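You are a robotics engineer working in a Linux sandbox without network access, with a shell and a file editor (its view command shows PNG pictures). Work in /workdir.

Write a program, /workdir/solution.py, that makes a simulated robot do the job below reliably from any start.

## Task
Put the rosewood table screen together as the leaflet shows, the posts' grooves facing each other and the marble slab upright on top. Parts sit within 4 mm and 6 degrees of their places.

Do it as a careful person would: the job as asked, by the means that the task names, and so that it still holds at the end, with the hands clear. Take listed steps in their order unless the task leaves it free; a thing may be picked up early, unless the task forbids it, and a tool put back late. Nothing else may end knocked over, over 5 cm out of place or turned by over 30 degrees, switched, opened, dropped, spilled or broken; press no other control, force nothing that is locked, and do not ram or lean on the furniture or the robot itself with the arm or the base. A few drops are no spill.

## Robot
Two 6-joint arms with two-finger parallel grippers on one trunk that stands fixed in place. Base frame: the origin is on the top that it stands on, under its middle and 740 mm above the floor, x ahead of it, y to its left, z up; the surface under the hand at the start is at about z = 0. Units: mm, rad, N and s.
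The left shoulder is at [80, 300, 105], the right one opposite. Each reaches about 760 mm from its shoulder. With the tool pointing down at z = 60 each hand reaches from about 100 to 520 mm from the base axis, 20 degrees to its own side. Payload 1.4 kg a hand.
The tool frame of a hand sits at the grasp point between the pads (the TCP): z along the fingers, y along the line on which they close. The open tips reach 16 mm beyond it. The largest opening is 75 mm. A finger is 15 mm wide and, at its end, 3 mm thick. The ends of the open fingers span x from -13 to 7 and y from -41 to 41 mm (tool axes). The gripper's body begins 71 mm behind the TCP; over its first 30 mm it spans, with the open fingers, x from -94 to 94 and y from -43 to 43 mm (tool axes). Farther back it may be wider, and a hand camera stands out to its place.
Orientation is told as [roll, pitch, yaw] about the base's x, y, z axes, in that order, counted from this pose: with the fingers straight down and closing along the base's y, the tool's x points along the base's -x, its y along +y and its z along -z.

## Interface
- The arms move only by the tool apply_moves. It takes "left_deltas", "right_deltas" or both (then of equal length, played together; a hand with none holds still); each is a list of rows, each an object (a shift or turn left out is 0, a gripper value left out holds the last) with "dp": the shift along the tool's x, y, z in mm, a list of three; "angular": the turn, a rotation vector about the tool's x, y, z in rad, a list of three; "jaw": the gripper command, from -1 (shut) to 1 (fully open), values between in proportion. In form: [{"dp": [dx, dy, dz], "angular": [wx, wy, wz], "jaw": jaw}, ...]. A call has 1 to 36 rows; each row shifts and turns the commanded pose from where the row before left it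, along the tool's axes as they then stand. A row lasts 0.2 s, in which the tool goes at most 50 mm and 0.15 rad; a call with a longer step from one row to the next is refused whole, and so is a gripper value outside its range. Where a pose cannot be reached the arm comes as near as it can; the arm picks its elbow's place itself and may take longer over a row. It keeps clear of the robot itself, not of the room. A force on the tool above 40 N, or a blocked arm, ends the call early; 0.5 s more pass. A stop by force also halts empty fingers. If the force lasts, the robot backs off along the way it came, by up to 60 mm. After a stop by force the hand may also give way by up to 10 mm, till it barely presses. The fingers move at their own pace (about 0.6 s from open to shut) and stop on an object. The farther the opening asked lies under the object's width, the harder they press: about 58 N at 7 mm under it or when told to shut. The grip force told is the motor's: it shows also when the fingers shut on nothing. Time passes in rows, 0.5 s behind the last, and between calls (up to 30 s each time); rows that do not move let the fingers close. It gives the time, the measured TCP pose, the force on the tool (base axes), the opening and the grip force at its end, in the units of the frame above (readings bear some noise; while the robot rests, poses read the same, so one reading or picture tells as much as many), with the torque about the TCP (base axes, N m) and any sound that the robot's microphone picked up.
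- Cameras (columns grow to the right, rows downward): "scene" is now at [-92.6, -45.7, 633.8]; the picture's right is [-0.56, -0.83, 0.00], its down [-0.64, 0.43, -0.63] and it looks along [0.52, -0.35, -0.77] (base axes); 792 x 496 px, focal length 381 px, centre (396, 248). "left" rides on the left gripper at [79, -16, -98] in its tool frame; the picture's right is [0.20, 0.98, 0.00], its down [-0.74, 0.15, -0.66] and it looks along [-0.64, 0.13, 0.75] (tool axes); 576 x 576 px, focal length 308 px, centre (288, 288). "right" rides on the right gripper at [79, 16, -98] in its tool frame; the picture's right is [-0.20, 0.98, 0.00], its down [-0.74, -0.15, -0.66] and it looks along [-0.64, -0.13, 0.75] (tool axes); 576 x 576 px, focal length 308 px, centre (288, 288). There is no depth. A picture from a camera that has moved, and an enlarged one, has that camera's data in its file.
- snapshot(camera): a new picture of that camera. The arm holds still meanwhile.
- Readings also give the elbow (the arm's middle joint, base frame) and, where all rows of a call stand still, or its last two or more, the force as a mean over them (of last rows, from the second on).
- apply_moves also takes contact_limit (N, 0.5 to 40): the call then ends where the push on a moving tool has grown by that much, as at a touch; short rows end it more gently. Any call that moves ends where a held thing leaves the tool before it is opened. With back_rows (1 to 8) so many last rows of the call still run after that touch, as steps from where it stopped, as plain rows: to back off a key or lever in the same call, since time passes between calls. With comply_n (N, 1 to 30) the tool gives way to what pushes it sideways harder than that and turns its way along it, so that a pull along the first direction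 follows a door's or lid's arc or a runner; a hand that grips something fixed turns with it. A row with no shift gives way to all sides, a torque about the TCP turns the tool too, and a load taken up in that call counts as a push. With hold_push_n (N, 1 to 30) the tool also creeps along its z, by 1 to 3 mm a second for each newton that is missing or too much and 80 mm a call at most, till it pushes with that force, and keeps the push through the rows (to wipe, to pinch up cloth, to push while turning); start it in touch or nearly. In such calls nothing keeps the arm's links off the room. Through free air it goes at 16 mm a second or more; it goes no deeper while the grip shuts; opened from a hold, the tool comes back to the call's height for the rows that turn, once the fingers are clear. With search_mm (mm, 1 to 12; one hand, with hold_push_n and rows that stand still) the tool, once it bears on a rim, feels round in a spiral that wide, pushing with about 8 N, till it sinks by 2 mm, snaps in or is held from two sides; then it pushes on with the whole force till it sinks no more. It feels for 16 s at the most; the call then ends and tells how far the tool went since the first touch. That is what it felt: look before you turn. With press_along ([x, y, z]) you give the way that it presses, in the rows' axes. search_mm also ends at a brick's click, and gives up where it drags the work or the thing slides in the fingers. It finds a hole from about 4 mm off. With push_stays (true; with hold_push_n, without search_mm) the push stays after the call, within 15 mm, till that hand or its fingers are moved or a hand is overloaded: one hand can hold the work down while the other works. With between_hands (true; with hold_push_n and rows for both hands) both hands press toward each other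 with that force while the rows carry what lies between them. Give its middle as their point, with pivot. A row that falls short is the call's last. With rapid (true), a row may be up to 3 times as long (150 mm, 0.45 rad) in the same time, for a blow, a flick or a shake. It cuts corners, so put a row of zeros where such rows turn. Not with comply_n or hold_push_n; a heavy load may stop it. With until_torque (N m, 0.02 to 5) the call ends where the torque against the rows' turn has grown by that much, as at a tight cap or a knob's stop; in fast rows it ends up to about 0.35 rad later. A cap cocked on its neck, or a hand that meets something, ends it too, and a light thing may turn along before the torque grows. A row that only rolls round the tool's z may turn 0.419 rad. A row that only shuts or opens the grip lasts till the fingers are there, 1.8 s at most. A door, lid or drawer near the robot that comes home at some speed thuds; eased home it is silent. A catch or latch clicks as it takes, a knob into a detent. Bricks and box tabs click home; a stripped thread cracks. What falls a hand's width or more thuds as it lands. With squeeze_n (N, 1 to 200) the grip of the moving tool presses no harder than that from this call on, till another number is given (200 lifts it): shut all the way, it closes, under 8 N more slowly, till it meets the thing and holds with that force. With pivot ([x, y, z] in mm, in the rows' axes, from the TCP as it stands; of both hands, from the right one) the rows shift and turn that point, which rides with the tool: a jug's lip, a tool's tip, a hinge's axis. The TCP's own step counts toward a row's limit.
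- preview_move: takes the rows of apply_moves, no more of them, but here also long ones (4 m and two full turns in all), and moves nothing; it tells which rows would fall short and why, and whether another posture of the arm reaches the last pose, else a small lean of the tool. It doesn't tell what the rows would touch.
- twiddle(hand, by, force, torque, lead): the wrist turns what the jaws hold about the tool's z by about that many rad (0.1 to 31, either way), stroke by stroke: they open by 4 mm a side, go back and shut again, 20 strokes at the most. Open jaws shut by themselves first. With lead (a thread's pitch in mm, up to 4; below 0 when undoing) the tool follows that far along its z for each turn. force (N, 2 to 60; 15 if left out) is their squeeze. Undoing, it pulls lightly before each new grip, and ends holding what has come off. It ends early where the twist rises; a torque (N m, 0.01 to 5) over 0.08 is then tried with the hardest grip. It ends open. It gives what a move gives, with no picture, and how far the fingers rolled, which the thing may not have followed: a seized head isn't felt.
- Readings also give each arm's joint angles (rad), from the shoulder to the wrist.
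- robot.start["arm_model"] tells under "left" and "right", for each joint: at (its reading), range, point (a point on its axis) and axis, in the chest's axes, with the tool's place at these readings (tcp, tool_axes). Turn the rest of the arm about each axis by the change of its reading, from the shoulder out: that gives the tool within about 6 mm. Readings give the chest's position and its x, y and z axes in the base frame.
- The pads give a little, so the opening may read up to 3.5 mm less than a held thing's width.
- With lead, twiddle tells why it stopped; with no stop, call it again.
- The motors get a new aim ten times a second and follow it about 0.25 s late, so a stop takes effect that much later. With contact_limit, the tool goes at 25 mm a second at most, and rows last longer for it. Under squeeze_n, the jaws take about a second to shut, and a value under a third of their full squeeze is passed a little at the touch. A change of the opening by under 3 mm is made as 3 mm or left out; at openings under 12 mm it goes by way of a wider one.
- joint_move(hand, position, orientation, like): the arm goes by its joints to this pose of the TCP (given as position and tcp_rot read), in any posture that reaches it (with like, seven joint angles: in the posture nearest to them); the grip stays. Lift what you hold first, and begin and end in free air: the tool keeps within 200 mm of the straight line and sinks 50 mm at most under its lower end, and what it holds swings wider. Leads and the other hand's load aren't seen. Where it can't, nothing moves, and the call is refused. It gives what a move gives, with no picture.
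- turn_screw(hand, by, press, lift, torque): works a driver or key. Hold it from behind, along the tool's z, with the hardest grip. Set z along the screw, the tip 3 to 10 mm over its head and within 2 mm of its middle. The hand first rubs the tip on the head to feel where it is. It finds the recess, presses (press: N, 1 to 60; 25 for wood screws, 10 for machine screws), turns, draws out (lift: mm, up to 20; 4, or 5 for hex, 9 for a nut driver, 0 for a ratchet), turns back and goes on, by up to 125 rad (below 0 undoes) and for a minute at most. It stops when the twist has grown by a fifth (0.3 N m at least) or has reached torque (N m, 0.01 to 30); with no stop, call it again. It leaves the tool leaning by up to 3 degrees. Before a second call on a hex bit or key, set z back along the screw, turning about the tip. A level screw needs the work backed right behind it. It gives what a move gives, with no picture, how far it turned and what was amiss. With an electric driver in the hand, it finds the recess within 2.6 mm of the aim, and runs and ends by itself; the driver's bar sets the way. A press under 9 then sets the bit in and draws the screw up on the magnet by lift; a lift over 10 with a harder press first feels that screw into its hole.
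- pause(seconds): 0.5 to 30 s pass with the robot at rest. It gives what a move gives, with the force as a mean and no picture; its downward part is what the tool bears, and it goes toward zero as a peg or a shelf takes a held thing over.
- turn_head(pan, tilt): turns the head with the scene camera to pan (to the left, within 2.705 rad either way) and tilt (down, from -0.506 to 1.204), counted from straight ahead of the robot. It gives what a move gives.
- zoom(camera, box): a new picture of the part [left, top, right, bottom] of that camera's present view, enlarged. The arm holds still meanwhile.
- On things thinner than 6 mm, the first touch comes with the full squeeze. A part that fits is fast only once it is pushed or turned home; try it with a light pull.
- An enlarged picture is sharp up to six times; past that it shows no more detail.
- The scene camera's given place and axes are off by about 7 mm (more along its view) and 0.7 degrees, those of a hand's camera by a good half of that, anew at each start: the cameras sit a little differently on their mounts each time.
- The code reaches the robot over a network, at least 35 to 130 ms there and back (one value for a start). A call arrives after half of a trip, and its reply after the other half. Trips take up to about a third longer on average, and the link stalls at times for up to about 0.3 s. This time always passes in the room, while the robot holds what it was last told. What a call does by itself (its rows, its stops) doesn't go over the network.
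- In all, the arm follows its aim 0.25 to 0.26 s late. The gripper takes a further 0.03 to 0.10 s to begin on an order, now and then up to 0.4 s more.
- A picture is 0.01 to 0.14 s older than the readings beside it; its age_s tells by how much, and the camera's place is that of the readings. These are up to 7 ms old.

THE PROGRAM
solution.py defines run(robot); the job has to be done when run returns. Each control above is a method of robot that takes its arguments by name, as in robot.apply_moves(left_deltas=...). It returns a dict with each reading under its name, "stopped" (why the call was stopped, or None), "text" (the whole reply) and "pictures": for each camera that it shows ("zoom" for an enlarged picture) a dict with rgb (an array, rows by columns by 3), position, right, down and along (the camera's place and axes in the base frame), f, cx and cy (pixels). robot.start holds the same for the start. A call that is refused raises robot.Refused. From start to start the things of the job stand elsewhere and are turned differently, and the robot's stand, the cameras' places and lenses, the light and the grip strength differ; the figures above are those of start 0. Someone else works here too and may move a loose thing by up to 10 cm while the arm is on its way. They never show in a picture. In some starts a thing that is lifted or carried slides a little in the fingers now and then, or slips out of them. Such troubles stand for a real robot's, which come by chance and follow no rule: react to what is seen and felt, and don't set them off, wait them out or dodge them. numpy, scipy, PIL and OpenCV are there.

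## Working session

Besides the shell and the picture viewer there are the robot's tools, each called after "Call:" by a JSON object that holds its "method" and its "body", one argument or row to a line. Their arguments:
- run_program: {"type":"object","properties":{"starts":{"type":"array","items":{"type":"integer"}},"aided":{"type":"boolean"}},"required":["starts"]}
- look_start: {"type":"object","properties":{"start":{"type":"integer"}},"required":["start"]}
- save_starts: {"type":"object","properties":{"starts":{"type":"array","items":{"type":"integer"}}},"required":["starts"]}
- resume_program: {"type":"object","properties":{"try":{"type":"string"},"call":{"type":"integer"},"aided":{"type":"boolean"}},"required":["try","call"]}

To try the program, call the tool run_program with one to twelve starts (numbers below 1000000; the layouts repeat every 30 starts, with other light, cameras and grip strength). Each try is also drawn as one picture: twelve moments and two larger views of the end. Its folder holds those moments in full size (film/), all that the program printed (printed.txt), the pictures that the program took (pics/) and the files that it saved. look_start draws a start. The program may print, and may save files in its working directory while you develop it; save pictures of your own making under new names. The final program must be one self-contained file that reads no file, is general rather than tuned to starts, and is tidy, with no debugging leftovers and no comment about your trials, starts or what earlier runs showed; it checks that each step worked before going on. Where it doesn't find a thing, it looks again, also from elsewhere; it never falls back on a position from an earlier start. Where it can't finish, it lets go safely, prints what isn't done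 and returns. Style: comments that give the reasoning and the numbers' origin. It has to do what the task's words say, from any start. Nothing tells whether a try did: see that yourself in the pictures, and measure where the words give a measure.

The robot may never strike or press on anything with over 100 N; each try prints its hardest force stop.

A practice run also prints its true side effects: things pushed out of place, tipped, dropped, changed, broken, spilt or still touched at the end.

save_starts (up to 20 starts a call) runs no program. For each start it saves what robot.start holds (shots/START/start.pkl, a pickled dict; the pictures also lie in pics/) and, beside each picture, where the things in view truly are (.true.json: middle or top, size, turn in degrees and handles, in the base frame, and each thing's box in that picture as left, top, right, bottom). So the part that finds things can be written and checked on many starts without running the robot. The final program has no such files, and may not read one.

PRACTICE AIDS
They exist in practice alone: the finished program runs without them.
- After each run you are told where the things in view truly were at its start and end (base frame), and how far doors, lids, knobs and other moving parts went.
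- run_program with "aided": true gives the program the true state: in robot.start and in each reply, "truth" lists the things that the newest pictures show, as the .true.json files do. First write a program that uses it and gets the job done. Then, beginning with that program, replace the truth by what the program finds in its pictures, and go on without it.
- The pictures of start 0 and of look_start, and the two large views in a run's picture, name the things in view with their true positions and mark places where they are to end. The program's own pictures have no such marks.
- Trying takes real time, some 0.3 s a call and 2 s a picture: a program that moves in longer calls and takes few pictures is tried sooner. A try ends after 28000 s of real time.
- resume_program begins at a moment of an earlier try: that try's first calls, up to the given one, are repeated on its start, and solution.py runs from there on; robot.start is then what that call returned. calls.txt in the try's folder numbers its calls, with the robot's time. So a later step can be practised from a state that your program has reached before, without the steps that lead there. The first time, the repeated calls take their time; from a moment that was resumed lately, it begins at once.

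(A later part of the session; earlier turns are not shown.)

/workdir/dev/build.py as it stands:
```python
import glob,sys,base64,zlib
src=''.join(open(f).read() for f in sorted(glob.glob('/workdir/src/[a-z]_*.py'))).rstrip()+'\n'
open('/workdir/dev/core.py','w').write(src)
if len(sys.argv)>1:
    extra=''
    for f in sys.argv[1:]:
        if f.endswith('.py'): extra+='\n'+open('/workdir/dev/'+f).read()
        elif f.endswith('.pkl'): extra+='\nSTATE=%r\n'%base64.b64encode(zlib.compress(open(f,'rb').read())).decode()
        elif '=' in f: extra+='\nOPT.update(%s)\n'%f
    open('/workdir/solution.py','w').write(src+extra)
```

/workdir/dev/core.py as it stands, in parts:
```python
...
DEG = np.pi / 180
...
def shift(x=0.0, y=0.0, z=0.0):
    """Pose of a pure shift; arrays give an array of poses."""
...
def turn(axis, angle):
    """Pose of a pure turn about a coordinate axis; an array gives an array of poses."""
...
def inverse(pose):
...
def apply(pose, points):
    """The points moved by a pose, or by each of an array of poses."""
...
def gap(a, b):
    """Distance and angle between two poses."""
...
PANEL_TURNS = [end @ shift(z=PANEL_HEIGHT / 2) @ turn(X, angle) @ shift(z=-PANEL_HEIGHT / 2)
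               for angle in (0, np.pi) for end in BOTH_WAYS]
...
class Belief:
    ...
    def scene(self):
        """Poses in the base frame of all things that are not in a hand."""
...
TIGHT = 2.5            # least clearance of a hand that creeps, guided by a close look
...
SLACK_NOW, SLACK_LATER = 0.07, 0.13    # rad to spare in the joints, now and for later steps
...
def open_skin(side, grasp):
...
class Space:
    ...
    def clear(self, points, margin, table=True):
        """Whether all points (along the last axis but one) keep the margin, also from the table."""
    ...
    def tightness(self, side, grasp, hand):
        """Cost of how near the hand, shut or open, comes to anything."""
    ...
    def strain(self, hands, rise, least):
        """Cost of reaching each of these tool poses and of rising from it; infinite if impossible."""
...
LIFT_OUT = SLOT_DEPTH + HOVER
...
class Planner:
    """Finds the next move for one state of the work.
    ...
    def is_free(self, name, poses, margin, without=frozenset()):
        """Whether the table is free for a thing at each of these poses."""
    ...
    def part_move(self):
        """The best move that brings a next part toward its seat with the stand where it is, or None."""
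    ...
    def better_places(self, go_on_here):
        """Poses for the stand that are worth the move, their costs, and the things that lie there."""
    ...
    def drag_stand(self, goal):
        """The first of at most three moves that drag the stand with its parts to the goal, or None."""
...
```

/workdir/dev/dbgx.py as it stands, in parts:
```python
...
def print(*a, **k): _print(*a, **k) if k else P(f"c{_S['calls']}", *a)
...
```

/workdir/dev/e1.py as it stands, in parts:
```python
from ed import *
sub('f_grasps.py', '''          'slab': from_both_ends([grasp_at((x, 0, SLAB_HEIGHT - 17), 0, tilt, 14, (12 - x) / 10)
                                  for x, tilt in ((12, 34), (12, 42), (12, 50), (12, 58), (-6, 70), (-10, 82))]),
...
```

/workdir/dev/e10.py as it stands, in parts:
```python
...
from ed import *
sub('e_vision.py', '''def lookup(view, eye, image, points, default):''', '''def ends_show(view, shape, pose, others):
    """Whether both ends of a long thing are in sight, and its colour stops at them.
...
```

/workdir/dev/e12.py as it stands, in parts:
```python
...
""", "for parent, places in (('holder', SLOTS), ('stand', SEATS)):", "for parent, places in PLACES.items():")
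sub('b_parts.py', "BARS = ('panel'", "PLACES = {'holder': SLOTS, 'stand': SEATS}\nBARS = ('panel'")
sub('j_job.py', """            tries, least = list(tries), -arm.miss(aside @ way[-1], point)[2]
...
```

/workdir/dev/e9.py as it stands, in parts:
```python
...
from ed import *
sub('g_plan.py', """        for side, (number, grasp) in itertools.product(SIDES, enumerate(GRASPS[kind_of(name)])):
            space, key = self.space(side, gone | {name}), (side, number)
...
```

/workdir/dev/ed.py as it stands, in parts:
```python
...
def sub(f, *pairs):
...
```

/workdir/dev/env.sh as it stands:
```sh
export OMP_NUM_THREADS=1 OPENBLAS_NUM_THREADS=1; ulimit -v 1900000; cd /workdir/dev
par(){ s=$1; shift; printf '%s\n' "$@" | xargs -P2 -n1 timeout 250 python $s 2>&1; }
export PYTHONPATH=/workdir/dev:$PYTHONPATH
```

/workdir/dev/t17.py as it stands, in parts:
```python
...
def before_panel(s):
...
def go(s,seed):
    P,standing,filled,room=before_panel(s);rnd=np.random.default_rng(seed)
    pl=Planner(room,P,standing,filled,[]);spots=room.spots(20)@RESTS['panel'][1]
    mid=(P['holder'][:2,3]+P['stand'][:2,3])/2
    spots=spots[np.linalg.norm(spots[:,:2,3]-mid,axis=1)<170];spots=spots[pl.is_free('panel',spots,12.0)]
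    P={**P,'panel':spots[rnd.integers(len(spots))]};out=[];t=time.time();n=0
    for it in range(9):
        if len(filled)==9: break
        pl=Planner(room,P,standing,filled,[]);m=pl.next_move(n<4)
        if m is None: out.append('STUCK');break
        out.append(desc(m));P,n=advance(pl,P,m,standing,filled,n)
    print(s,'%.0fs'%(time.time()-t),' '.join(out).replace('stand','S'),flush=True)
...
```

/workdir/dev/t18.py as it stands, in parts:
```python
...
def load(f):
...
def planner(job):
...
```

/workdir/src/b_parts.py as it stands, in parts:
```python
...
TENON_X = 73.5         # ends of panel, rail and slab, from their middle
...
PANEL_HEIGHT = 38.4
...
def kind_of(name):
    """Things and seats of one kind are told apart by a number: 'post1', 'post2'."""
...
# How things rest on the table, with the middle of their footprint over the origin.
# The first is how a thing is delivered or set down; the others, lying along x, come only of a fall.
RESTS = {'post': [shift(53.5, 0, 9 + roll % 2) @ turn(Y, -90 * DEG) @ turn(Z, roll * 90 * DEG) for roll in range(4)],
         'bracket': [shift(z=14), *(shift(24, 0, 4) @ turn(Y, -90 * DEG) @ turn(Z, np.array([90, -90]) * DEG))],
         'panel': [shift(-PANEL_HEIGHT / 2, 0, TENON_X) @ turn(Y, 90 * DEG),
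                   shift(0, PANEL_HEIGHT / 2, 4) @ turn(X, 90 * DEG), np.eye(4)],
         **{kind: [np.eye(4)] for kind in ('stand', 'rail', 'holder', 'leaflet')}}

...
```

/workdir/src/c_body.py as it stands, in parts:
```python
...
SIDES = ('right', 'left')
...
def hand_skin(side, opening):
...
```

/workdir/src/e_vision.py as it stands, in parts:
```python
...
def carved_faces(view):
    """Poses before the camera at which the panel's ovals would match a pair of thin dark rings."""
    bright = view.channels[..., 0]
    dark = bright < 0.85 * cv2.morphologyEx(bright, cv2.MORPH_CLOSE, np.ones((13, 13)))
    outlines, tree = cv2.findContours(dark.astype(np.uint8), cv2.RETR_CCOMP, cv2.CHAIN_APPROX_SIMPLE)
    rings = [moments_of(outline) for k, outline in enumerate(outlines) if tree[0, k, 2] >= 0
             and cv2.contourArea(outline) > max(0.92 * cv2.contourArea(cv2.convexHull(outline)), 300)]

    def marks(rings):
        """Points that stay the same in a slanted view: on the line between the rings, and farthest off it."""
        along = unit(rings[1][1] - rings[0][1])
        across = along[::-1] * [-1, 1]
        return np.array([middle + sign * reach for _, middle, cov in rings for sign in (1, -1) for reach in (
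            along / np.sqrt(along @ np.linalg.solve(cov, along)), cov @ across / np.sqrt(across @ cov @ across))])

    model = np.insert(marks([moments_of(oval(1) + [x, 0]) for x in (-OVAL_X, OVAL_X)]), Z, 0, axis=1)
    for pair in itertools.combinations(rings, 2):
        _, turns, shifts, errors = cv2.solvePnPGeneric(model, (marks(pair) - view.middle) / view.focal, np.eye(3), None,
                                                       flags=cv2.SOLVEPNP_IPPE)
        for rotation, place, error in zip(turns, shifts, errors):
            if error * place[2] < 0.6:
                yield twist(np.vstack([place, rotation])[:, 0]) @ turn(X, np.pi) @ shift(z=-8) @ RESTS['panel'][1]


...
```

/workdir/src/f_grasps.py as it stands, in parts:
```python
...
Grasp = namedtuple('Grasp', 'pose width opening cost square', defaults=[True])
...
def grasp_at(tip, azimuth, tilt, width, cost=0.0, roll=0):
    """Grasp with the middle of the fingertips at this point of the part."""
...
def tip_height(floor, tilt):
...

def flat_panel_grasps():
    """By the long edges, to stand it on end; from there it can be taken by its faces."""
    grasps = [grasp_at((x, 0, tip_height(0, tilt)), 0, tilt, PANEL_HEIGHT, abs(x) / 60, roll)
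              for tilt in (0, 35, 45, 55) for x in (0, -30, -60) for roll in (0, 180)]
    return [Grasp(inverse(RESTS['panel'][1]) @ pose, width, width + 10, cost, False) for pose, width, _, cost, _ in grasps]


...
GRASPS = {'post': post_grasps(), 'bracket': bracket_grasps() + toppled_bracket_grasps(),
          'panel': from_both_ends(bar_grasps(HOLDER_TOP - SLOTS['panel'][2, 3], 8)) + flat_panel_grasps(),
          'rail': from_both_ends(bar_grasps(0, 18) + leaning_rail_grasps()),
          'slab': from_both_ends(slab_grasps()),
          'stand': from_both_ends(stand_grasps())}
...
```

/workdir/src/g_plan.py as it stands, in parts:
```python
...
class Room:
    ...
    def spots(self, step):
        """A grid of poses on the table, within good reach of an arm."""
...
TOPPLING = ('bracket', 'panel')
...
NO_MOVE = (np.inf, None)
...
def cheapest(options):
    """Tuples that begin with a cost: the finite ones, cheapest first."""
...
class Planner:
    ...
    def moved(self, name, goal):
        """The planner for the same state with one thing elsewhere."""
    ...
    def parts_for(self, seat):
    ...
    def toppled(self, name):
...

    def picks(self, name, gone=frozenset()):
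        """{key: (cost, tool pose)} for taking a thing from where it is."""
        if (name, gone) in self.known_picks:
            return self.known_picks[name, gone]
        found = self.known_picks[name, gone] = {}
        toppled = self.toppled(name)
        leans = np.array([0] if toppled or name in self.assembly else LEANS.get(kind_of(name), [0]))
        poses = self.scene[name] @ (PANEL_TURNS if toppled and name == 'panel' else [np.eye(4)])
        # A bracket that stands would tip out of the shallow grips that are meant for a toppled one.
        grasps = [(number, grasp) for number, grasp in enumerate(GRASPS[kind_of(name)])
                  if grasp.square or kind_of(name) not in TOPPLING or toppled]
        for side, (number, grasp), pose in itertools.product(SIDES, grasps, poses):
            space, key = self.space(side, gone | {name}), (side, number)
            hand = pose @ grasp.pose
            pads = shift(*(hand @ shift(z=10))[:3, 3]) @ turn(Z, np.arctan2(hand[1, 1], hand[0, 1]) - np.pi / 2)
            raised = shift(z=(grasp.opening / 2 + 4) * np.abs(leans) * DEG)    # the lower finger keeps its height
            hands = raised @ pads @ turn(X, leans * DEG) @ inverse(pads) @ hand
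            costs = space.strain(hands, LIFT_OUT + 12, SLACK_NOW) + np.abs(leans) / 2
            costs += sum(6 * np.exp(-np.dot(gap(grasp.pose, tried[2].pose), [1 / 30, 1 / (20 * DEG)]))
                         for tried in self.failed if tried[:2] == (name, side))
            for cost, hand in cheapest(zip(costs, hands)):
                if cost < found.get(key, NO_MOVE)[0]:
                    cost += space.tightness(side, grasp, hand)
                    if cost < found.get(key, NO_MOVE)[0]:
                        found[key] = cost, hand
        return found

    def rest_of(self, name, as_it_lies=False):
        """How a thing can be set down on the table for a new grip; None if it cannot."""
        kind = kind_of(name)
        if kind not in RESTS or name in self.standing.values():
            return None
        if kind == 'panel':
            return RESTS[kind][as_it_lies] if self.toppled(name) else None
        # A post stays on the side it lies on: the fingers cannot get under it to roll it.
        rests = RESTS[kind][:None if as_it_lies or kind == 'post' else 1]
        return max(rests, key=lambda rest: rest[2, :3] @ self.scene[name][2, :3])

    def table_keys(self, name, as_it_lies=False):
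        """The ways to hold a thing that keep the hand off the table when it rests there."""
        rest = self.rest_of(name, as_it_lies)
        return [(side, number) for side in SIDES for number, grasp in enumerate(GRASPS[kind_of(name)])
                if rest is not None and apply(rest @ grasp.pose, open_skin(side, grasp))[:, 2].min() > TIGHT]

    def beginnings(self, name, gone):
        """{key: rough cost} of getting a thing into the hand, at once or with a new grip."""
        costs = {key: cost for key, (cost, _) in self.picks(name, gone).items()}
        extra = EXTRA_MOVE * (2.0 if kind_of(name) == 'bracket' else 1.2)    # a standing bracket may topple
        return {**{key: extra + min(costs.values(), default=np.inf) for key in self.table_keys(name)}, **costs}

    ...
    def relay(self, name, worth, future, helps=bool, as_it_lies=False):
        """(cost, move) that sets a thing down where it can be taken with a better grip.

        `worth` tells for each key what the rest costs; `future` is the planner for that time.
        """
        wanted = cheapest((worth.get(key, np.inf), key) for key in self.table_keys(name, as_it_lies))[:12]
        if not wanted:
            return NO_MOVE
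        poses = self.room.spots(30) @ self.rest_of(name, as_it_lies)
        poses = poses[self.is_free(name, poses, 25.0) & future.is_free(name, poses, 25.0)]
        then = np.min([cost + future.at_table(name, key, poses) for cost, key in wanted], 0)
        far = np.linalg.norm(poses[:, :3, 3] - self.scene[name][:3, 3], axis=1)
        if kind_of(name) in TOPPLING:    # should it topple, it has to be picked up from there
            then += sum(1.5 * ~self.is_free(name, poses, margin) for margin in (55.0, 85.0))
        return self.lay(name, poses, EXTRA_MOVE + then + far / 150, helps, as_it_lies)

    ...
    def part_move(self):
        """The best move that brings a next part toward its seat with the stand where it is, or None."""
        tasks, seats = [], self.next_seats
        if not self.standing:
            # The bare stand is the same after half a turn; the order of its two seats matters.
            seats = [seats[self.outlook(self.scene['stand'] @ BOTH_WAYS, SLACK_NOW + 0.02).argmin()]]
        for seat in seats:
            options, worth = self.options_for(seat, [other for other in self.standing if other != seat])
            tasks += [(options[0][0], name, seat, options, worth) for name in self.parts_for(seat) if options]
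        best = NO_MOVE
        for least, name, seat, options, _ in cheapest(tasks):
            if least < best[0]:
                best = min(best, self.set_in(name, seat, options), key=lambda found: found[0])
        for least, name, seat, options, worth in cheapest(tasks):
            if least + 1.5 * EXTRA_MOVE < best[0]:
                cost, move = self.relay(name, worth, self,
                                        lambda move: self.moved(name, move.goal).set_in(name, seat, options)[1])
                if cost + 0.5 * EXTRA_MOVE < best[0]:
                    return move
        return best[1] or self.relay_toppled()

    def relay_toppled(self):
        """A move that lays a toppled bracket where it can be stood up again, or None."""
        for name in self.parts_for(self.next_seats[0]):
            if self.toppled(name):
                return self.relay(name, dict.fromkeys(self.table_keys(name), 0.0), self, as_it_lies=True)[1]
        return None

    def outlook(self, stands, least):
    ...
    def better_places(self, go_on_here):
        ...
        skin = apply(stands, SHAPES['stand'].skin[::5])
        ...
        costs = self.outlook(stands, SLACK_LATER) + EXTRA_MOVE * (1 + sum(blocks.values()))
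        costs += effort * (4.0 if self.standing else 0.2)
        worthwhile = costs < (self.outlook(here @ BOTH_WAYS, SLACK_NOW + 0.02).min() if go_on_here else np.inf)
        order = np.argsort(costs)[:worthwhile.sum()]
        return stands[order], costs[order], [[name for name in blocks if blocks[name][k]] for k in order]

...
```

```bash
cd /workdir/dev; . ./env.sh; cat ed.py; cat > e17.py <<'E'
from ed import *
sub('b_parts.py', """         'panel': [shift(-PANEL_HEIGHT / 2, 0, TENON_X) @ turn(Y, 90 * DEG),
                   shift(0, PANEL_HEIGHT / 2, 4) @ turn(X, 90 * DEG), np.eye(4)],
""", """         'panel': [np.eye(4), shift(-PANEL_HEIGHT / 2, 0, TENON_X) @ turn(Y, 90 * DEG), FLAT],
""", """# The first is how a thing is delivered or set down; the others, lying along x, come only of a fall.
""", """# The first is how a thing is delivered or set down; the others come only of a fall.
FLAT = shift(0, PANEL_HEIGHT / 2, 4) @ turn(X, 90 * DEG)
""")
sub('e_vision.py', "RESTS['panel'][1]", "FLAT")
sub('f_grasps.py', """def flat_panel_grasps():
    \"\"\"By the long edges, to stand it on end; from there it can be taken by its faces.\"\"\"
    grasps = [grasp_at((x, 0, tip_height(0, tilt)), 0, tilt, PANEL_HEIGHT, abs(x) / 60, roll)
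              for tilt in (0, 35, 45, 55) for x in (0, -30, -60) for roll in (0, 180)]
    return [Grasp(inverse(RESTS['panel'][1]) @ pose, width, width + 10, cost, False) for pose, width, _, cost, _ in grasps]
""", """def toppled_panel_grasps():
    \"\"\"No finger gets under it, so it is stood on end by its long edges, and from there upright by its faces.\"\"\"
    edges = [grasp_at((x, 0, tip_height(0, tilt)), 0, tilt, PANEL_HEIGHT, abs(x) / 60 + (55 - tilt) / 15, roll)
             for tilt in (0, 35, 45, 55) for x in (0, -30) for roll in (0, 180)]
    faces = [grasp_at((-30, 0, tip_height(0, tilt)), 0, tilt, 8, 0.0, roll) for tilt in (40, 50, 60) for roll in (0, 180)]
    edges = [grasp._replace(pose=inverse(FLAT) @ grasp.pose, opening=PANEL_HEIGHT + 10) for grasp in edges]
    return [grasp._replace(square=False) for grasp in edges + faces]
""", "flat_panel_grasps()", "toppled_panel_grasps()")
sub('g_plan.py', """        # A bracket that stands would tip out of the shallow grips that are meant for a toppled one.
        grasps = [(number, grasp) for number, grasp in enumerate(GRASPS[kind_of(name)])
                  if grasp.square or kind_of(name) not in TOPPLING or toppled]
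""", """        grasps = [(number, grasp) for number, grasp in enumerate(GRASPS[kind_of(name)]) if self.suits(name, grasp)]
""", """    def picks(self, name, gone=frozenset()):
""", """    def suits(self, name, grasp):
        \"\"\"A part that stands would tip out of the shallow grips that are meant for a toppled one.\"\"\"
        return kind_of(name) not in TOPPLING or grasp.square != self.toppled(name)

    def picks(self, name, gone=frozenset()):
""", """        if kind == 'panel':
            return RESTS[kind][as_it_lies] if self.toppled(name) else None
""", """        if kind == 'panel':
            now = np.abs(self.scene[name][2, [Z, X, Y]]).argmax()
            return RESTS[kind][now - 1 + as_it_lies] if now else None
""", """        costs = {key: cost for key, (cost, _) in self.picks(name, gone).items()}
        extra""", """        if self.toppled(name):
            gone |= self.assembly    # the stand may have to make room for the hand
        costs = {key: cost for key, (cost, _) in self.picks(name, gone).items()}
        extra""", """        wanted = cheapest((worth.get(key, np.inf), key) for key in self.table_keys(name, as_it_lies))[:12]
        if not wanted:
            return NO_MOVE
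        poses = self.room.spots(30) @ self.rest_of(name, as_it_lies)
""", """        rest = self.rest_of(name, as_it_lies)
        wanted = cheapest((worth.get(key, np.inf), key) for key in self.table_keys(name, as_it_lies)
                          if self.moved(name, rest).suits(name, GRASPS[kind_of(name)][key[1]]))
        wanted = [(cost, key) for cost, key in wanted if cost <= wanted[:12][-1][0]]
        if not wanted:
            return NO_MOVE
        poses = self.room.spots(30) @ rest
""", """        return best[1] or self.relay_toppled()

    def relay_toppled(self):
        \"\"\"A move that lays a toppled bracket where it can be stood up again, or None.\"\"\"
        for name in self.parts_for(self.next_seats[0]):
            if self.toppled(name):
                return self.relay(name, dict.fromkeys(self.table_keys(name), 0.0), self, as_it_lies=True)[1]
        return None
""", """        fallen = next(filter(self.toppled, self.parts_for(seats[0])), None)
        return best[1] or fallen and (self.raise_up(fallen) or self.raise_up(fallen, as_it_lies=True))

    def raise_up(self, name, as_it_lies=False):
        \"\"\"A move that brings a toppled part to its next rest, or lays it where that can be done; or None.\"\"\"
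        keys = self.moved(name, self.rest_of(name, as_it_lies)).table_keys(name)
        return self.relay(name, dict.fromkeys(keys, 0.0), self,
                          lambda move: not as_it_lies or self.moved(name, move.goal).raise_up(name), as_it_lies)[1]
""")
E
python e17.py; python build.py; sed -i "s/RESTS\['panel'\]\[1\]/FLAT/" t17.py; sed -i 's/range(9)/range(10)/' t17.py; python t18.py ../runs/051_start152/state_498.pkl ../runs/051_start152/state_658.pkl | grep -v "table keys"; (python t17.py 0 1 2 3 4 5 > /tmp/a.txt &  python t17.py 6 7 8 9 12 13 > /tmp/b.txt; wait); cat /tmp/a.txt /tmp/b.txt
```

```text
def path(f): return f if '/' in f else '/workdir/src/' + f + ('' if f.endswith('.py') else '.py')
def sub(f, *pairs):
    p = path(f); s = open(p).read()
    for a, b in zip(pairs[::2], pairs[1::2]):
        if s.count(a) != 1: print('!!! NOT APPLIED', f, s.count(a), a[:90]); continue
        s = s.replace(a, b)
    open(p, 'w').write(s)
def between(f, start, end, new):
    p = path(f); s = open(p).read(); a = s.index(start); b = s.index(end, a) if end else len(s)
    open(p, 'w').write(s[:a] + new + s[b:])
../runs/051_start152/state_498.pkl panel [ 129.3 -211.9    3.9] [ 0.  1. -0.] stand [ 296.  -159.1    0.1] -179.2298146458733 holder [180.6  46.   -0.1]
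 picks {}
 ways []
 worth {('right', 22): 9.3, ('right', 28): 7.1, ('right', 23): 7.0, ('right', 24): 6.4, ('right', 29): 4.0}
 move None 5.572731256484985
../runs/051_start152/state_658.pkl panel [293.2 -60.5   3.9] [-0.  1. -0.] stand [ 300.6 -239.4   -0. ] -164.89904125358655 holder [181.1  46.5  -0. ]
 picks {('right', 70): 0.0, ('right', 71): 0.0, ('right', 72): 0.0, ('right', 73): 0.0, ('right', 74): 0.0, ('left', 70): 3.6, ('left', 71): 3.6, ('left', 72): 3.5, ('left', 73): 2.2, ('left', 74): 0.9, ('left', 75): 3.9, ('left', 76): 1.8, ('left', 78): 0.9}
 ways [('right', 70), ('right', 71), ('right', 72), ('right', 73), ('right', 74), ('left', 70), ('left', 71), ('left', 72), ('left', 73), ('left', 74), ('left', 76), ('left', 78)]
 worth {('right', 22): 8.6, ('right', 18): 8.5, ('right', 28): 6.7, ('right', 23): 6.3, ('right', 24): 5.6, ('right', 29): 4.0}
 move panel:r -> ([291.0, -35.0, 4.0], 165) up [0. 1. 0.] tilt 35>35 drop 0 0.8330390453338623
0 2s panel:l>(86,4,-45)t55 panel:r>(370,-40,105)t50 panel:rt30d24 rail:rt30 slab:rt58
1 2s panel:r>(320,-357,120)t55 panel:r>(250,-370,-60)t50 panel:rt30d24 rail:rt30 slab:rt58
2 2s panel:r>(290,-357,120)t55 panel:r>(280,-340,45)t50 panel:rt30d24 rail:rt30 slab:rt58
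3 3s panel:l>(141,115,75)t0 panel:r>(147,-90,-150)t45 panel:r>(160,-100,90)t40 panel:rt30d24 rail:rt30 slab:rt70
4 2s panel:l>(116,-26,-45)t55 panel:r>(130,-40,105)t40 panel:rt30d24 rail:rt30 slab:rt58
5 2s panel:r>(117,-60,-150)t55 panel:r>(160,80,75)t40 panel:rt30d24 rail:rt30 slab:lt70
6 3s panel:r>(147,-90,-150)t55 panel:r>(160,-70,105)t40 panel:rt30d24 rail:r>(370,-580,0)t37 rail:rt30 slab:rt58
7 7s S:r>(280,-200,0)t44 panel:r>(269,-435,-105)t0 panel:r>(255,-449,105)t45 panel:r>(250,-460,-105)t40 panel:rt30d24 rail:rt30 slab:rt58
8 2s panel:r>(260,-387,120)t55 panel:r>(280,-460,-90)t50 panel:rt30d24 rail:rt30 slab:rt58
9 3s panel:r>(239,-400,-90)t0 panel:r>(255,-419,105)t45 panel:r>(250,-430,-90)t40 panel:rt30d24 rail:rt30 slab:rt58
12 2s panel:r>(297,-230,150)t45 panel:r>(340,-220,75)t40 panel:rt30d24 rail:rt22 slab:rt58
13 2s panel:r>(255,-471,-15)t0 panel:r>(220,-479,90)t45 panel:r>(280,-490,0)t50 panel:rt30d24 rail:rt30 slab:rt58
```

```bash
cd /workdir/dev; . ./env.sh; cat > t19.py <<'E'
from t18 import *
job=load('../runs/051_start152/state_498.pkl'); pl=planner(job)
print({n:(T[:3,3].round(),round(np.degrees(np.arctan2(T[1,0],T[0,0])))) for n,T in pl.scene.items()})
name='panel';self=pl
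for gone in (frozenset(),self.assembly):
  for side in SIDES:
    space=self.space(side,gone|{name})
    for n,g in enumerate(GRASPS['panel']):
        if g.square or g.width<10: continue
        for pose in self.scene[name]@PANEL_TURNS:
            h=pose@g.pose
            if h[2,2]>0: continue
            st=space.strain(h[None],LIFT_OUT+12,SLACK_NOW)[0]
            if np.isfinite(st):
                skin=apply(h,np.vstack([hand_skin(side,g.width),open_skin(side,g)]))
                bad=~space.clear(skin[:,None],TIGHT,table=False)
                print(len(gone),side,n,round(st,1),space.tightness(side,g,h),skin[:,2].min().round(2),skin[bad].mean(0) if bad.any() else '',bad.sum())
E
python t19.py | head -120; sed -n 1,147p ../src/c_body.py
```

```text
{'holder': (array([181.,  46.,  -0.]), -5), 'bracket1': (array([ 218., -131.,   28.]), -89), 'bracket2': (array([ 218., -189.,   28.]), 91), 'bracket3': (array([ 374., -129.,   28.]), -89), 'bracket4': (array([ 374., -187.,   28.]), 91), 'slab': (array([227.,  42.,   6.]), 85), 'leaflet1': (array([ 428., -194.,    0.]), -88), 'leaflet2': (array([455., 504.,   0.]), -89), 'stand': (array([ 296., -159.,    0.]), -179), 'rail': (array([ 351., -384.,   -0.]), 56), 'post1': (array([ 374., -158.,   28.]), -179), 'post2': (array([ 218., -160.,   28.]), 1), 'panel': (array([ 129., -212.,    4.]), 71)}
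0 right 70 0.0 inf 3.11 [ 167.  -218.5   93.7] 402
0 right 71 0.0 inf 3.11 [ 167.  -218.5   93.7] 402
0 right 72 0.0 inf 3.06 [ 110.4 -297.5  116.5] 267
0 right 73 0.0 inf 3.15 [ 208.  -167.3   71.9] 340
0 right 75 3.1 inf 3.13 [ 216.1 -150.    30.7] 593
0 right 77 3.8 inf 3.18 [ 216.5 -139.5   39.7] 682
0 right 85 0.9 inf -25.87 [  80.1 -307.8   18.1] 1662
0 left 74 1.8 inf 3.13 [ 121.3 -220.8   98.6] 83
0 left 76 1.4 inf 3.18 [ 215.3 -167.5   68.1] 208
0 left 78 1.7 inf 3.13 [ 214.2 -182.8   59.3] 69
0 left 80 1.4 inf 3.18 [ 214.4 -154.5   62. ] 327
0 left 82 1.7 inf -5.49 [ 214.1 -176.5   53.8] 136
0 left 84 1.4 inf -5.44 [ 209.9 -125.4   48.2] 564
7 right 70 0.0 inf 3.11 [  97.  -294.8  125. ] 166
7 right 71 0.0 inf 3.11 [  97.  -294.8  125. ] 166
7 right 72 0.0 inf 3.06 [  91.3 -318.   124.9] 226
7 right 73 0.0 inf 3.15 [  99.3 -276.3  125.8] 26
7 right 75 3.1 0.0 3.13  0
7 right 77 3.8 inf 3.18 [222.1 -27.2 139. ] 10
7 right 85 0.9 inf -25.87 [  80.1 -307.8   18.1] 1662
7 left 74 1.8 inf 3.13 [  89.6 -230.9  110.6] 62
7 left 76 1.4 0.0 3.18  0
7 left 78 1.7 0.0 3.13  0
7 left 80 1.4 inf 3.18 [191.9 -41.3  20.9] 22
7 left 82 1.7 inf -5.49  0
7 left 84 1.4 inf -5.44 [193.  -36.8   8.9] 154
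# ---------------------------------------------------------------------------------------------
# The robot's body.  Link lengths and joint ranges are those of robot.start["arm_model"]; the
# angles here are counted as yaw, shoulder, elbow, wrist pitch, wrist side and roll.
# ---------------------------------------------------------------------------------------------

SIDES = ('right', 'left')
WIDEST = 75.0
JOINT_LOW = np.array([-2.58, -1.536, 0.035, -1.536, -1.536, -2.059])
JOINT_HIGH = np.array([2.58, 2.059, 3.054, 1.536, 1.536, 2.059])
JOINT_AXES = (Z, Y, Y, Y, X, Z)
SHOULDER, UPPER_ARM, FOREARM, WRIST_DROP = (20.0, 105.0), 264.0, (245.0, 60.0), 74.0
WRIST_TO_TCP = np.array([44.0, 0, 166.25])
PARKED = np.array([0, -0.35, 1.4, 1.4, 0, 0])    # drawn in, with the hand 300 mm up
FINGERS_DOWN = turn(Y, np.pi)    # the tool's orientation at roll, pitch and yaw 0


class Linkage:
    """An arm's kinematics, given where its base stands and what its joint readings are off by.

    Joint readings `q` and poses may also be arrays of them.
    """

    def __init__(self, side, base, offsets=0.0):
        self.side, self.base, self.offsets = side, base, offsets

    def links(self, q):
        """Poses of turret, upper arm, forearm, the three wrist links and the tool."""
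        q = q + self.offsets
        turret = self.base @ turn(Z, q[..., 0])
        upper = turret @ shift(SHOULDER[0], 0, SHOULDER[1]) @ turn(Y, q[..., 1])
        fore = upper @ shift(z=UPPER_ARM) @ turn(Y, q[..., 2] - np.pi / 2)
        pitch = fore @ shift(FOREARM[0], 0, FOREARM[1]) @ turn(Y, q[..., 3] - np.pi / 2)
        sway = pitch @ shift(z=-WRIST_DROP) @ turn(X, q[..., 4])
        roll = sway @ turn(Z, q[..., 5])
        return turret, upper, fore, pitch, sway, roll, roll @ FINGERS_DOWN @ shift(*WRIST_TO_TCP)

    def tool(self, q):
        return self.links(q)[-1]

    def joints(self, pose):
        """Joint readings for a pose of the tool; NaN where it is too near or too far."""
        pose = inverse(self.base) @ pose
        rotation = pose[..., :3, :3]
        x, y, z = np.moveaxis(pose[..., :3, 3] - rotation @ WRIST_TO_TCP, -1, 0)
        yaw = np.arctan2(y, x)
        cos, sin = np.cos(yaw)[..., None], np.sin(yaw)[..., None]
        outward = cos * rotation[..., 0, :] + sin * rotation[..., 1, :]
        sideways = cos * rotation[..., 1, :] - sin * rotation[..., 0, :]
        sway = np.arcsin(np.clip(sideways[..., 2], -1, 1))
        pitch = np.arctan2(-outward[..., 2], -rotation[..., 2, 2])
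        roll = np.arctan2(-sideways[..., 0], sideways[..., 1])
        out = np.hypot(x, y) - SHOULDER[0] + WRIST_DROP * np.sin(pitch)
        up = z - SHOULDER[1] + WRIST_DROP * np.cos(pitch)
        fore, span = np.hypot(*FOREARM), np.hypot(out, up)
        # Nearly stretched, or with the wrist close to the turret's axis, the arm is hard to steer.
        span = np.where((span < 0.985 * (UPPER_ARM + fore)) & (np.hypot(x, y) > 110), span, np.nan)
        at_shoulder = np.clip((UPPER_ARM ** 2 + span ** 2 - fore ** 2) / (2 * UPPER_ARM * span), -1, 1)
        at_elbow = np.clip((UPPER_ARM ** 2 + fore ** 2 - span ** 2) / (2 * UPPER_ARM * fore), -1, 1)
        shoulder = np.arctan2(out, up) - np.arccos(at_shoulder)
        elbow = np.pi - np.arccos(at_elbow) + np.arctan2(FOREARM[1], FOREARM[0])
        return np.stack([yaw, shoulder, elbow, pitch + np.pi - shoulder - elbow, sway, roll], -1) - self.offsets

    def between(self, start, goal, step, angle=0.12):
        """Joints from start (left out) to goal, so close that the tool keeps to step and angle."""
        tools = self.tool(np.linspace(start, goal, 11))
        gaps = np.array([gap(a, b) for a, b in zip(tools, tools[1:])])
        return np.linspace(start, goal, int(10 * (gaps / [step, angle]).max()) + 2)[1:]

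    def guarded(self, q, margin):
        """For each row of q, whether the hand comes within the margin of where the robot holds it back.

        The robot keeps it off its own body, going by the readings.  The sizes are fitted to some
        300 poses at which preview_move begins to refuse, and are good to about 5 mm.
        """
        nominal = NOMINAL[self.side]
        near = (q[:, 2] > 2.1) | (q[:, 0] * np.sign(nominal.base[1, 3]) < -1.0)    # folded, or turned inward
        links = nominal.links(q[near])
        hand = apply(links[-1], hand_skin(self.side, 40)[::7])
        x, y, z = np.moveaxis((hand - links[1][:, None, :3, 3]) @ links[1][:, :3, :3], 2, 0)
        gaps = [(np.hypot(x, z) - 42, np.abs(y) - 38), (np.hypot(x, y) - 38, np.abs(z - 115) - 115)]    # upper arm
        x, y, z = np.moveaxis(hand - nominal.base[:3, 3], 2, 0)
        gaps += [(np.maximum(x - 40, np.abs(y) - 100), z - 57), (np.hypot(x, y) - 45, z - 75)]    # turret
        x, y, z = np.moveaxis(hand, 2, 0)
        gaps += [(np.hypot(x, y) - 54, z - 52), (np.hypot(x, y) - 36, z - 100)]    # trunk
        near[near] = np.any([(np.maximum(*pair) < margin).any(1) for pair in gaps], 0)
        return near

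    def bodies(self, q, opening):
        """The moving bodies with their poses in the base frame."""
        links = self.links(q)
        return ([(body, links[-1] @ pose) for body, pose in hand_bodies(self.side, opening)]
                + [(body, links[link]) for link, body in LINKS.items()])


NOMINAL = {'right': Linkage('right', shift(60, -300)), 'left': Linkage('left', shift(60, 300))}


def slack(q):
    """Angle to the nearest end of a joint's range; negative where the pose is out of reach."""
    return np.nan_to_num(np.minimum(q - JOINT_LOW, JOINT_HIGH - q).min(-1), nan=-1.0)


def leaning(azimuth, tilt, roll=0):
    """Tool whose fingers point down and, by the tilt, toward the azimuth (all in degrees).

    With roll 0 the camera is on the side opposite the azimuth: the low side, if tilt > 0.
    """
    return turn(Z, azimuth * DEG) @ turn(Y, -tilt * DEG) @ FINGERS_DOWN @ turn(Z, roll * DEG)


def finger_body(sign):
    """A finger in the tool frame, shut; from sections (z, x of the sloping back edge, thickness)."""
    pieces = (((17, -13, 3), (-10, -40, 9), (-28, -58, 16)),
              ((-28, -58, 16), (-44, -80, 32), (-50, -95, 33), (-60, -95, 33)))
    return Body([np.vstack([box((back, 6), (0, sign * thick), [z]) for z, back, thick in sections])
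                 for sections in pieces], 5)


def camera_body(y):
    stalk = np.vstack([box([-20], (-4, 4), (-121, -111)), box([84], (y - 5, y + 5), (-109, -99))])
    return Body([stalk, rod((85, -105), 14.5, Y, (y - 12, y + 12))], 6)


# Outlines of the hand and the links, measured in pictures and rounded outward.
FINGERS = {sign: finger_body(sign) for sign in (1, -1)}
PALM = Body([box((-95, 6), (-43, 43), (-75, -55)), box((-95, -70), (-14, 14), (-100, -75)),
             rod((-44, 0), 32, Z, (-190, -75))], 8)
CAMERAS = {'right': camera_body(17.5), 'left': camera_body(-17.5)}
TURRET = Body([rod((0, 0), 50, Z, (0, 140)), box((-32, 42), (-102, 102), (0, 8))], 30)
TRUNK = Body([rod((-5, 0), 58, Z, (0, 40)), rod((-15, 0), 45, Z, (0, 300))], 30)
LINKS = {1: Body([rod((0, 0), 38, Z, (-30, 230)), rod((0, UPPER_ARM), 44, Y, (-48, 48))], 25),
         2: Body([np.vstack([box((-25, 40), (-45, 45), (0, 80)), box([110], (-40, 40), (30, 90))]),
                  rod((0, FOREARM[1]), 34, X, (110, 280))], 25),
         3: Body([box((-38, 38), (-40, 40), (-74, 36)), rod((0, -WRIST_DROP), 37, X, (-40, 88))], 20)}


def hand_bodies(side, opening):
    """The bodies of a hand with their poses in the tool frame."""
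    return ([(finger, shift(y=sign * opening / 2)) for sign, finger in FINGERS.items()]
            + [(PALM, np.eye(4)), (CAMERAS[side], np.eye(4))])


@functools.lru_cache(None)
def hand_skin(side, opening):
    return np.vstack([apply(pose, body.skin) for body, pose in hand_bodies(side, opening)])
```

```bash
cd /workdir/dev; . ./env.sh; cat > e18.py <<'E'
from ed import *
sub('g_plan.py', """        costs += effort * (4.0 if self.standing else 0.2)
""", """        costs += effort * (4.0 if self.standing else 0.2)
        for name in filter(self.toppled, self.parts_for(self.next_seats[0])):    # the hand needs room round it
            costs += np.maximum(250 - np.linalg.norm(stands[:, :2, 3] - self.scene[name][:2, 3], axis=1), 0) / 6
""")
E
python e18.py; python build.py; python t18.py ../runs/051_start152/state_498.pkl | grep -v "table keys"
sed -i 's/go(s,0)/go(s,int(os.environ.get("SEED",0)))/; s/pl.is_free(.panel.,spots,12.0)/pl.is_free("panel",spots,float(os.environ.get("M",12)))/' t17.py
(SEED=1 M=6 python t17.py 0 1 2 3 4 5 6 7 8 9 12 13 > /tmp/a.txt &  SEED=2 M=6 python t17.py 0 1 2 3 4 5 6 7 8 9 12 13 > /tmp/b.txt; wait); cat /tmp/a.txt /tmp/b.txt | sed 's/ rail:.*//'
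```

```text
../runs/051_start152/state_498.pkl panel [ 129.3 -211.9    3.9] [ 0.  1. -0.] stand [ 296.  -159.1    0.1] -179.2298146458733 holder [180.6  46.   -0.1]
 picks {}
 ways []
 worth {('right', 22): 9.3, ('right', 28): 7.1, ('right', 23): 7.0, ('right', 24): 6.4, ('right', 29): 4.0}
 move None 3.303617238998413
0 2s panel:r>(250,-449,90)t55 panel:r>(250,-520,-105)t50 panel:rt30d24
1 4s S:l>(300,-360,-30)t52 panel:r>(147,-90,-150)t45 panel:r>(280,-160,0)t40 panel:rt30d24
2 2s panel:r>(290,-357,120)t55 panel:r>(280,-340,45)t50 panel:rt30d24
3 2s panel:r>(147,-90,-150)t55 panel:r>(160,-100,90)t40 panel:rt30d24
4 2s panel:l>(90,-83,-60)t55 panel:r>(130,-40,105)t50 panel:rt30d24
5 2s panel:l>(113,90,-30)t45 panel:r>(160,80,75)t40 panel:rt30d24
6 3s panel:r>(147,-90,-150)t55 panel:r>(160,-70,105)t40 panel:rt30d24
7 2s panel:r>(320,-357,120)t55 panel:r>(250,-430,-90)t50 panel:rt30d24
8 2s panel:l>(146,64,-45)t45 panel:r>(190,50,90)t40 panel:rt30d24
9 2s panel:l>(116,34,-45)t45 panel:r>(130,20,90)t50 panel:rt30d24
12 2s panel:r>(324,-294,135)t45 panel:r>(280,-280,-30)t50 panel:rt30d24
13 2s panel:l>(83,90,-30)t45 panel:r>(370,-10,60)t50 panel:rt30d24
0 2s STUCK
1 2s panel:r>(320,-357,120)t55 panel:r>(250,-370,-60)t50 panel:rt30d24
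2 2s panel:r>(236,-326,45)t0 panel:r>(190,-479,90)t55 panel:r>(190,-430,-105)t40 panel:rt30d24
3 2s panel:r>(147,-90,-150)t45 panel:r>(160,-100,90)t40 panel:rt30d24
4 2s panel:r>(260,-387,120)t55 panel:r>(250,-430,15)t50 panel:rt30d24
5 2s panel:l>(113,90,-30)t45 panel:r>(160,80,75)t40 panel:rt30d24
6 3s panel:r>(147,-90,-150)t55 panel:r>(160,-70,105)t40 panel:rt30d24
7 4s S:l>(263,-351,-13)t44 panel:r>(357,-170,150)t55 panel:r>(340,-160,0)t50 panel:rt30d24
8 3s panel:r>(240,-413,30)t0 panel:r>(255,-419,105)t45 panel:r>(280,-460,-90)t50 panel:rt30d24
9 2s STUCK
12 2s panel:r>(297,-260,150)t55 panel:r>(340,-220,75)t40 panel:rt30d24
13 2s STUCK
```

```bash
cd /workdir/dev; . ./env.sh; cat > t19.py <<'E'
from t18 import *
import t17
def diag(pl):
    print({n:(T[:2,3].round().tolist(),round(np.degrees(np.arctan2(T[1,0],T[0,0])))) for n,T in pl.scene.items() if kind_of(n) in ('stand','holder','panel','rail','leaflet')})
    print('picks',list(pl.picks('panel')),'w/o stand',list(pl.picks('panel',pl.assembly)))
    S,c,w=pl.better_places(False);print(len(S))
    tried=[]
    for goal,cc,ww in zip(S,c,w):
        if len(tried)>25: break
        if any(far < 25 and angle < 0.2 for far, angle in (gap(goal, other) for other in tried)): continue
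        tried.append(goal)
        d=pl.drag_stand(goal);f=pl.moved('stand',goal)
        print('  ',goal[:2,3],round(np.degrees(np.arctan2(goal[1,0],goal[0,0]))),round(cc,1),ww,bool(d),bool(f.part_move()),len(f.picks('panel')))
diag(planner(load('../runs/051_start152/state_498.pkl')))
for s in (0,9,13):
    P,standing,filled,room=t17.before_panel(s);rnd=np.random.default_rng(2)
    pl=Planner(room,P,standing,filled,[]);spots=room.spots(20)@FLAT
    mid=(P['holder'][:2,3]+P['stand'][:2,3])/2
    spots=spots[np.linalg.norm(spots[:,:2,3]-mid,axis=1)<170];spots=spots[pl.is_free('panel',spots,6.0)]
    diag(Planner(room,{**P,'panel':spots[rnd.integers(len(spots))]},standing,filled,[]))
E
python t19.py 2>&1 | cut -c1-220 | head -70
```

```text
{'holder': ([181.0, 46.0], -5), 'leaflet1': ([428.0, -194.0], -88), 'leaflet2': ([455.0, 504.0], -89), 'stand': ([296.0, -159.0], -179), 'rail': ([351.0, -384.0], 56), 'panel': ([129.0, -212.0], 71)}
picks [] w/o stand [('right', 75), ('left', 76), ('left', 78)]
388
   [320. -40.] -105 38.5 [] False False 3
   [300. -40.] -120 38.6 [] False False 3
   [ 300. -100.] -165 39.5 [] True False 1
   [320. -80.] -105 40.1 [] False False 2
   [ 300. -140.] 180 40.2 [] True False 0
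   [320. -40.] 75 40.7 [] False False 3
   [ 320. -220.] 180 41.0 [] False False 2
   [ 300. -140.] -165 41.0 [] True False 1
   [ 300. -120.] -150 41.4 [] False False 1
   [300. -80.] -120 41.5 [] False False 2
   [280. -60.] -135 41.6 [] False False 1
   [280. -80.] -150 42.0 [] False False 0
   [ 300. -180.] 180 42.1 [] True False 0
   [320. -80.] 75 42.3 [] False False 2
   [300. -40.] 60 42.9 [] False False 3
   [ 320. -120.] -105 43.5 [] False False 3
   [ 300. -100.] -105 44.0 [] False False 2
   [ 300. -140.] -120 44.2 [] False False 2
   [ 300. -240.] 180 44.6 [] False False 2
   [ 300. -180.] -135 45.1 [] False False 1
   [340. -40.] -90 45.3 [] False False 3
   [340. -40.] 90 45.4 [] False False 3
   [ 300. -240.] -165 45.5 [] False False 3
   [ 320. -120.] 75 45.7 [] False False 3
   [300. -80.] 60 45.8 [] False False 2
   [ 300. -220.] -150 46.1 [] False False 1
{'stand': ([320.0, -300.0], -30), 'holder': ([245.0, -65.0], 14), 'panel': ([405.0, -79.0], -165), 'rail': ([44.0, -519.0], -98), 'leaflet1': ([457.0, -293.0], -104)}
picks [] w/o stand []
0
{'stand': ([320.0, -140.0], 0), 'holder': ([291.0, 30.0], -18), 'panel': ([199.0, 15.0], -105), 'rail': ([394.0, -279.0], 136), 'leaflet1': ([470.0, -191.0], -90)}
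picks [] w/o stand []
0
{'stand': ([300.0, -240.0], -135), 'holder': ([224.0, -11.0], -28), 'panel': ([385.0, -41.0], -15), 'rail': ([408.0, -417.0], -69), 'leaflet1': ([470.0, -216.0], -90)}
picks [] w/o stand []
0
```

```bash
cd /workdir/runs; for f in $(grep -l "left the tool" */log.txt); do echo "== $f"; grep -n -B14 "STOP.*left the tool" $f | grep -E "plan\(|STOP|line to|swing|jaw" | tail -4 | cut -c1-150; done 2>/dev/null | head -120
```

```text
== 019_start1/log.txt
703-[404]    jaw 0.0 -> 7.0
704-[405]    line to [225.   28.3  70.4] miss [3.6 3.3 9.4] F [ 0.7 -0.1 -1.5] w 7.0
705-[406]    line to [203.4  32.6 103.8] miss [ 3.7  3.3 10.6] F [ 0.2 -0.5 -1. ] w 7.0
707:[408] ## STOP apply_moves stopped in row 4 (right hand): the held thing left the tool; the commanded pose is now the measured one
== 022_start15/log.txt
111-[80]    line to [ 308.2 -188.9   23. ] miss [-0.1 -0.5  0.9] F [-0.6 -0.4  1.9] w 34.0
112-[81]    jaw 0.0 -> 17.0
113-[82]    line to [ 307.9 -188.6   47.7] miss [0.8 1.2 1.1] F [-0.2  0.  -1.2] w 18.1
114:[83] ## STOP apply_moves stopped in row 1 (right hand): the held thing left the tool; the commanded pose is now the measured one
== 023_start7/log.txt
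620-[387]    line to [152.8  49.4  69.3] miss [-0.5  0.2  1.1] F [0.5 0.3 0.7] w 40.1
623-[388]    line to [152.8  49.4  57.3] miss [-0.2  0.  -0.5] F [ 0.3 -0.6  0.5] w 40.1
624-[389]    jaw 0.0 -> 24.1
625:[390] ## STOP apply_moves stopped in row 7 (right hand): the held thing left the tool; the commanded pose is now the measured one
== 025_start35/log.txt
744-[441]    line to [ 338.4 -266.6   33.3] miss [ 0.5 -0.7  0.7] F [-0.2 -0.2  1.8] w 34.0
747-[442]    line to [ 338.4 -266.6   21.3] miss [0.9 0.2 0.2] F [0.4 0.3 1.7] w 34.0
748-[443]    jaw 0.0 -> 17.1
749:[444] ## STOP apply_moves stopped in row 9 (right hand): the held thing left the tool; the commanded pose is now the measured one
== 026_start47/log.txt
292-[205]    jaw 0.0 -> 19.3
293-[206]    line to [ 286.7 -476.3   48.6] miss [-0.1 -0.9 -0.1] F [ 0.2 -0.7 -0.7] w 19.3
294-[207]    line to [ 286.7 -476.3   72.6] miss [ 0.1 -1.1  0.7] F [ 0.2 -0.3 -1.2] w 19.3
296:[209] ## STOP apply_moves stopped in row 6 (right hand): the held thing left the tool; the commanded pose is now the measured one
== 039_start97/log.txt
187-[122]    line to [ 168.7 -418.5   35.5] miss [ 0.4  0.2 -0.3] F [0.4 0.2 0.6] w 36.2
190-[123]    line to [ 168.7 -418.5   23.5] miss [0.1 0.5 0.4] F [ 0.6 -0.1  1. ] w 36.2
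191-[124]    jaw 0.0 -> 19.2
192:[125] ## STOP apply_moves stopped in row 9 (right hand): the held thing left the tool; the commanded pose is now the measured one
== 044_start117/log.txt
355-[239]    line to [339.1 170.6  36.7] miss [-0.6 -0.8 -1.8] F [ 0.6 -0.6  1.4] w 36.1
358-[240]    line to [339.1 170.6  24.7] miss [1.4 0.5 0.6] F [-0.4 -0.6  0.8] w 36.1
359-[241]    jaw 0.0 -> 19.2
360:[242] ## STOP apply_moves stopped in row 9 (right hand): the held thing left the tool; the commanded pose is now the measured one
== 044_start97/log.txt
95-[70]    line to [ 275.1 -243.1   25.5] miss [-0.1 -0.7 -0.2] F [ 0.3 -0.1  0.8] w 33.2
96-[71]    jaw 0.0 -> 17.6
97-[72]    line to [ 274.6 -242.7   51.1] miss [0.2 0.5 0.1] F [ 0.1 -0.7 -4.5] w 17.6
98:[73] ## STOP apply_moves stopped in row 1 (right hand): the held thing left the tool; the commanded pose is now the measured one
== 049_start152/log.txt
787-[477]    jaw 0.0 -> 7.0
788-[478]    line to [172.3  34.5  71. ] miss [0.9 1.  0.6] F [ 0.7 -0.3 -3.5] w 7.0
789-[479]    line to [158.2  51.3 104.4] miss [-0.2  0.5  1.9] F [-0.1 -2.3 -2. ] w 7.0
794:[482] ## STOP apply_moves stopped in row 5 (right hand): the held thing left the tool; the commanded pose is now the measured one
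== 049_start153/log.txt
184-[110]    line to [ 149.7 -175.6   36.7] miss [-0.2  0.2 -0.3] F [-0.3  0.   0.6] w 36.4
187-[111]    line to [ 149.7 -175.6   24.7] miss [-0.3  0.5 -0.2] F [0.2 1.1 1. ] w 36.4
188-[112]    jaw 0.0 -> 19.4
189:[113] ## STOP apply_moves stopped in row 8 (right hand): the held thing left the tool; the commanded pose is now the measured one
== 049_start159/log.txt
312-[189]    jaw 0.0 -> 19.1
313-[190]    line to [ 193.4 -354.3   50.6] miss [ 0.2 -0.1  1.3] F [ 0.6  0.3 -1.4] w 19.1
314-[191]    line to [ 193.4 -354.3   58.6] miss [ 0.2 -0.1  1.1] F [ 0.2  0.2 -1.8] w 19.1
316:[193] ## STOP apply_moves stopped in row 7 (right hand): the held thing left the tool; the commanded pose is now the measured one
== 051_start152/log.txt
518-[748]    line to [308.9 -73.1  32.2] miss [-0.2  0.8  1. ] F [ 0.3  0.  -0.4] w 48.8
521-[749]    line to [308.9 -73.1  20.2] miss [-0.5  1.3  0.9] F [ 0.6 -0.6  0.7] w 48.8
522-[750]    jaw 0.0 -> 36.8
523:[751] ## STOP apply_moves stopped in row 10 (right hand): the held thing left the tool; the commanded pose is now the measured one
```

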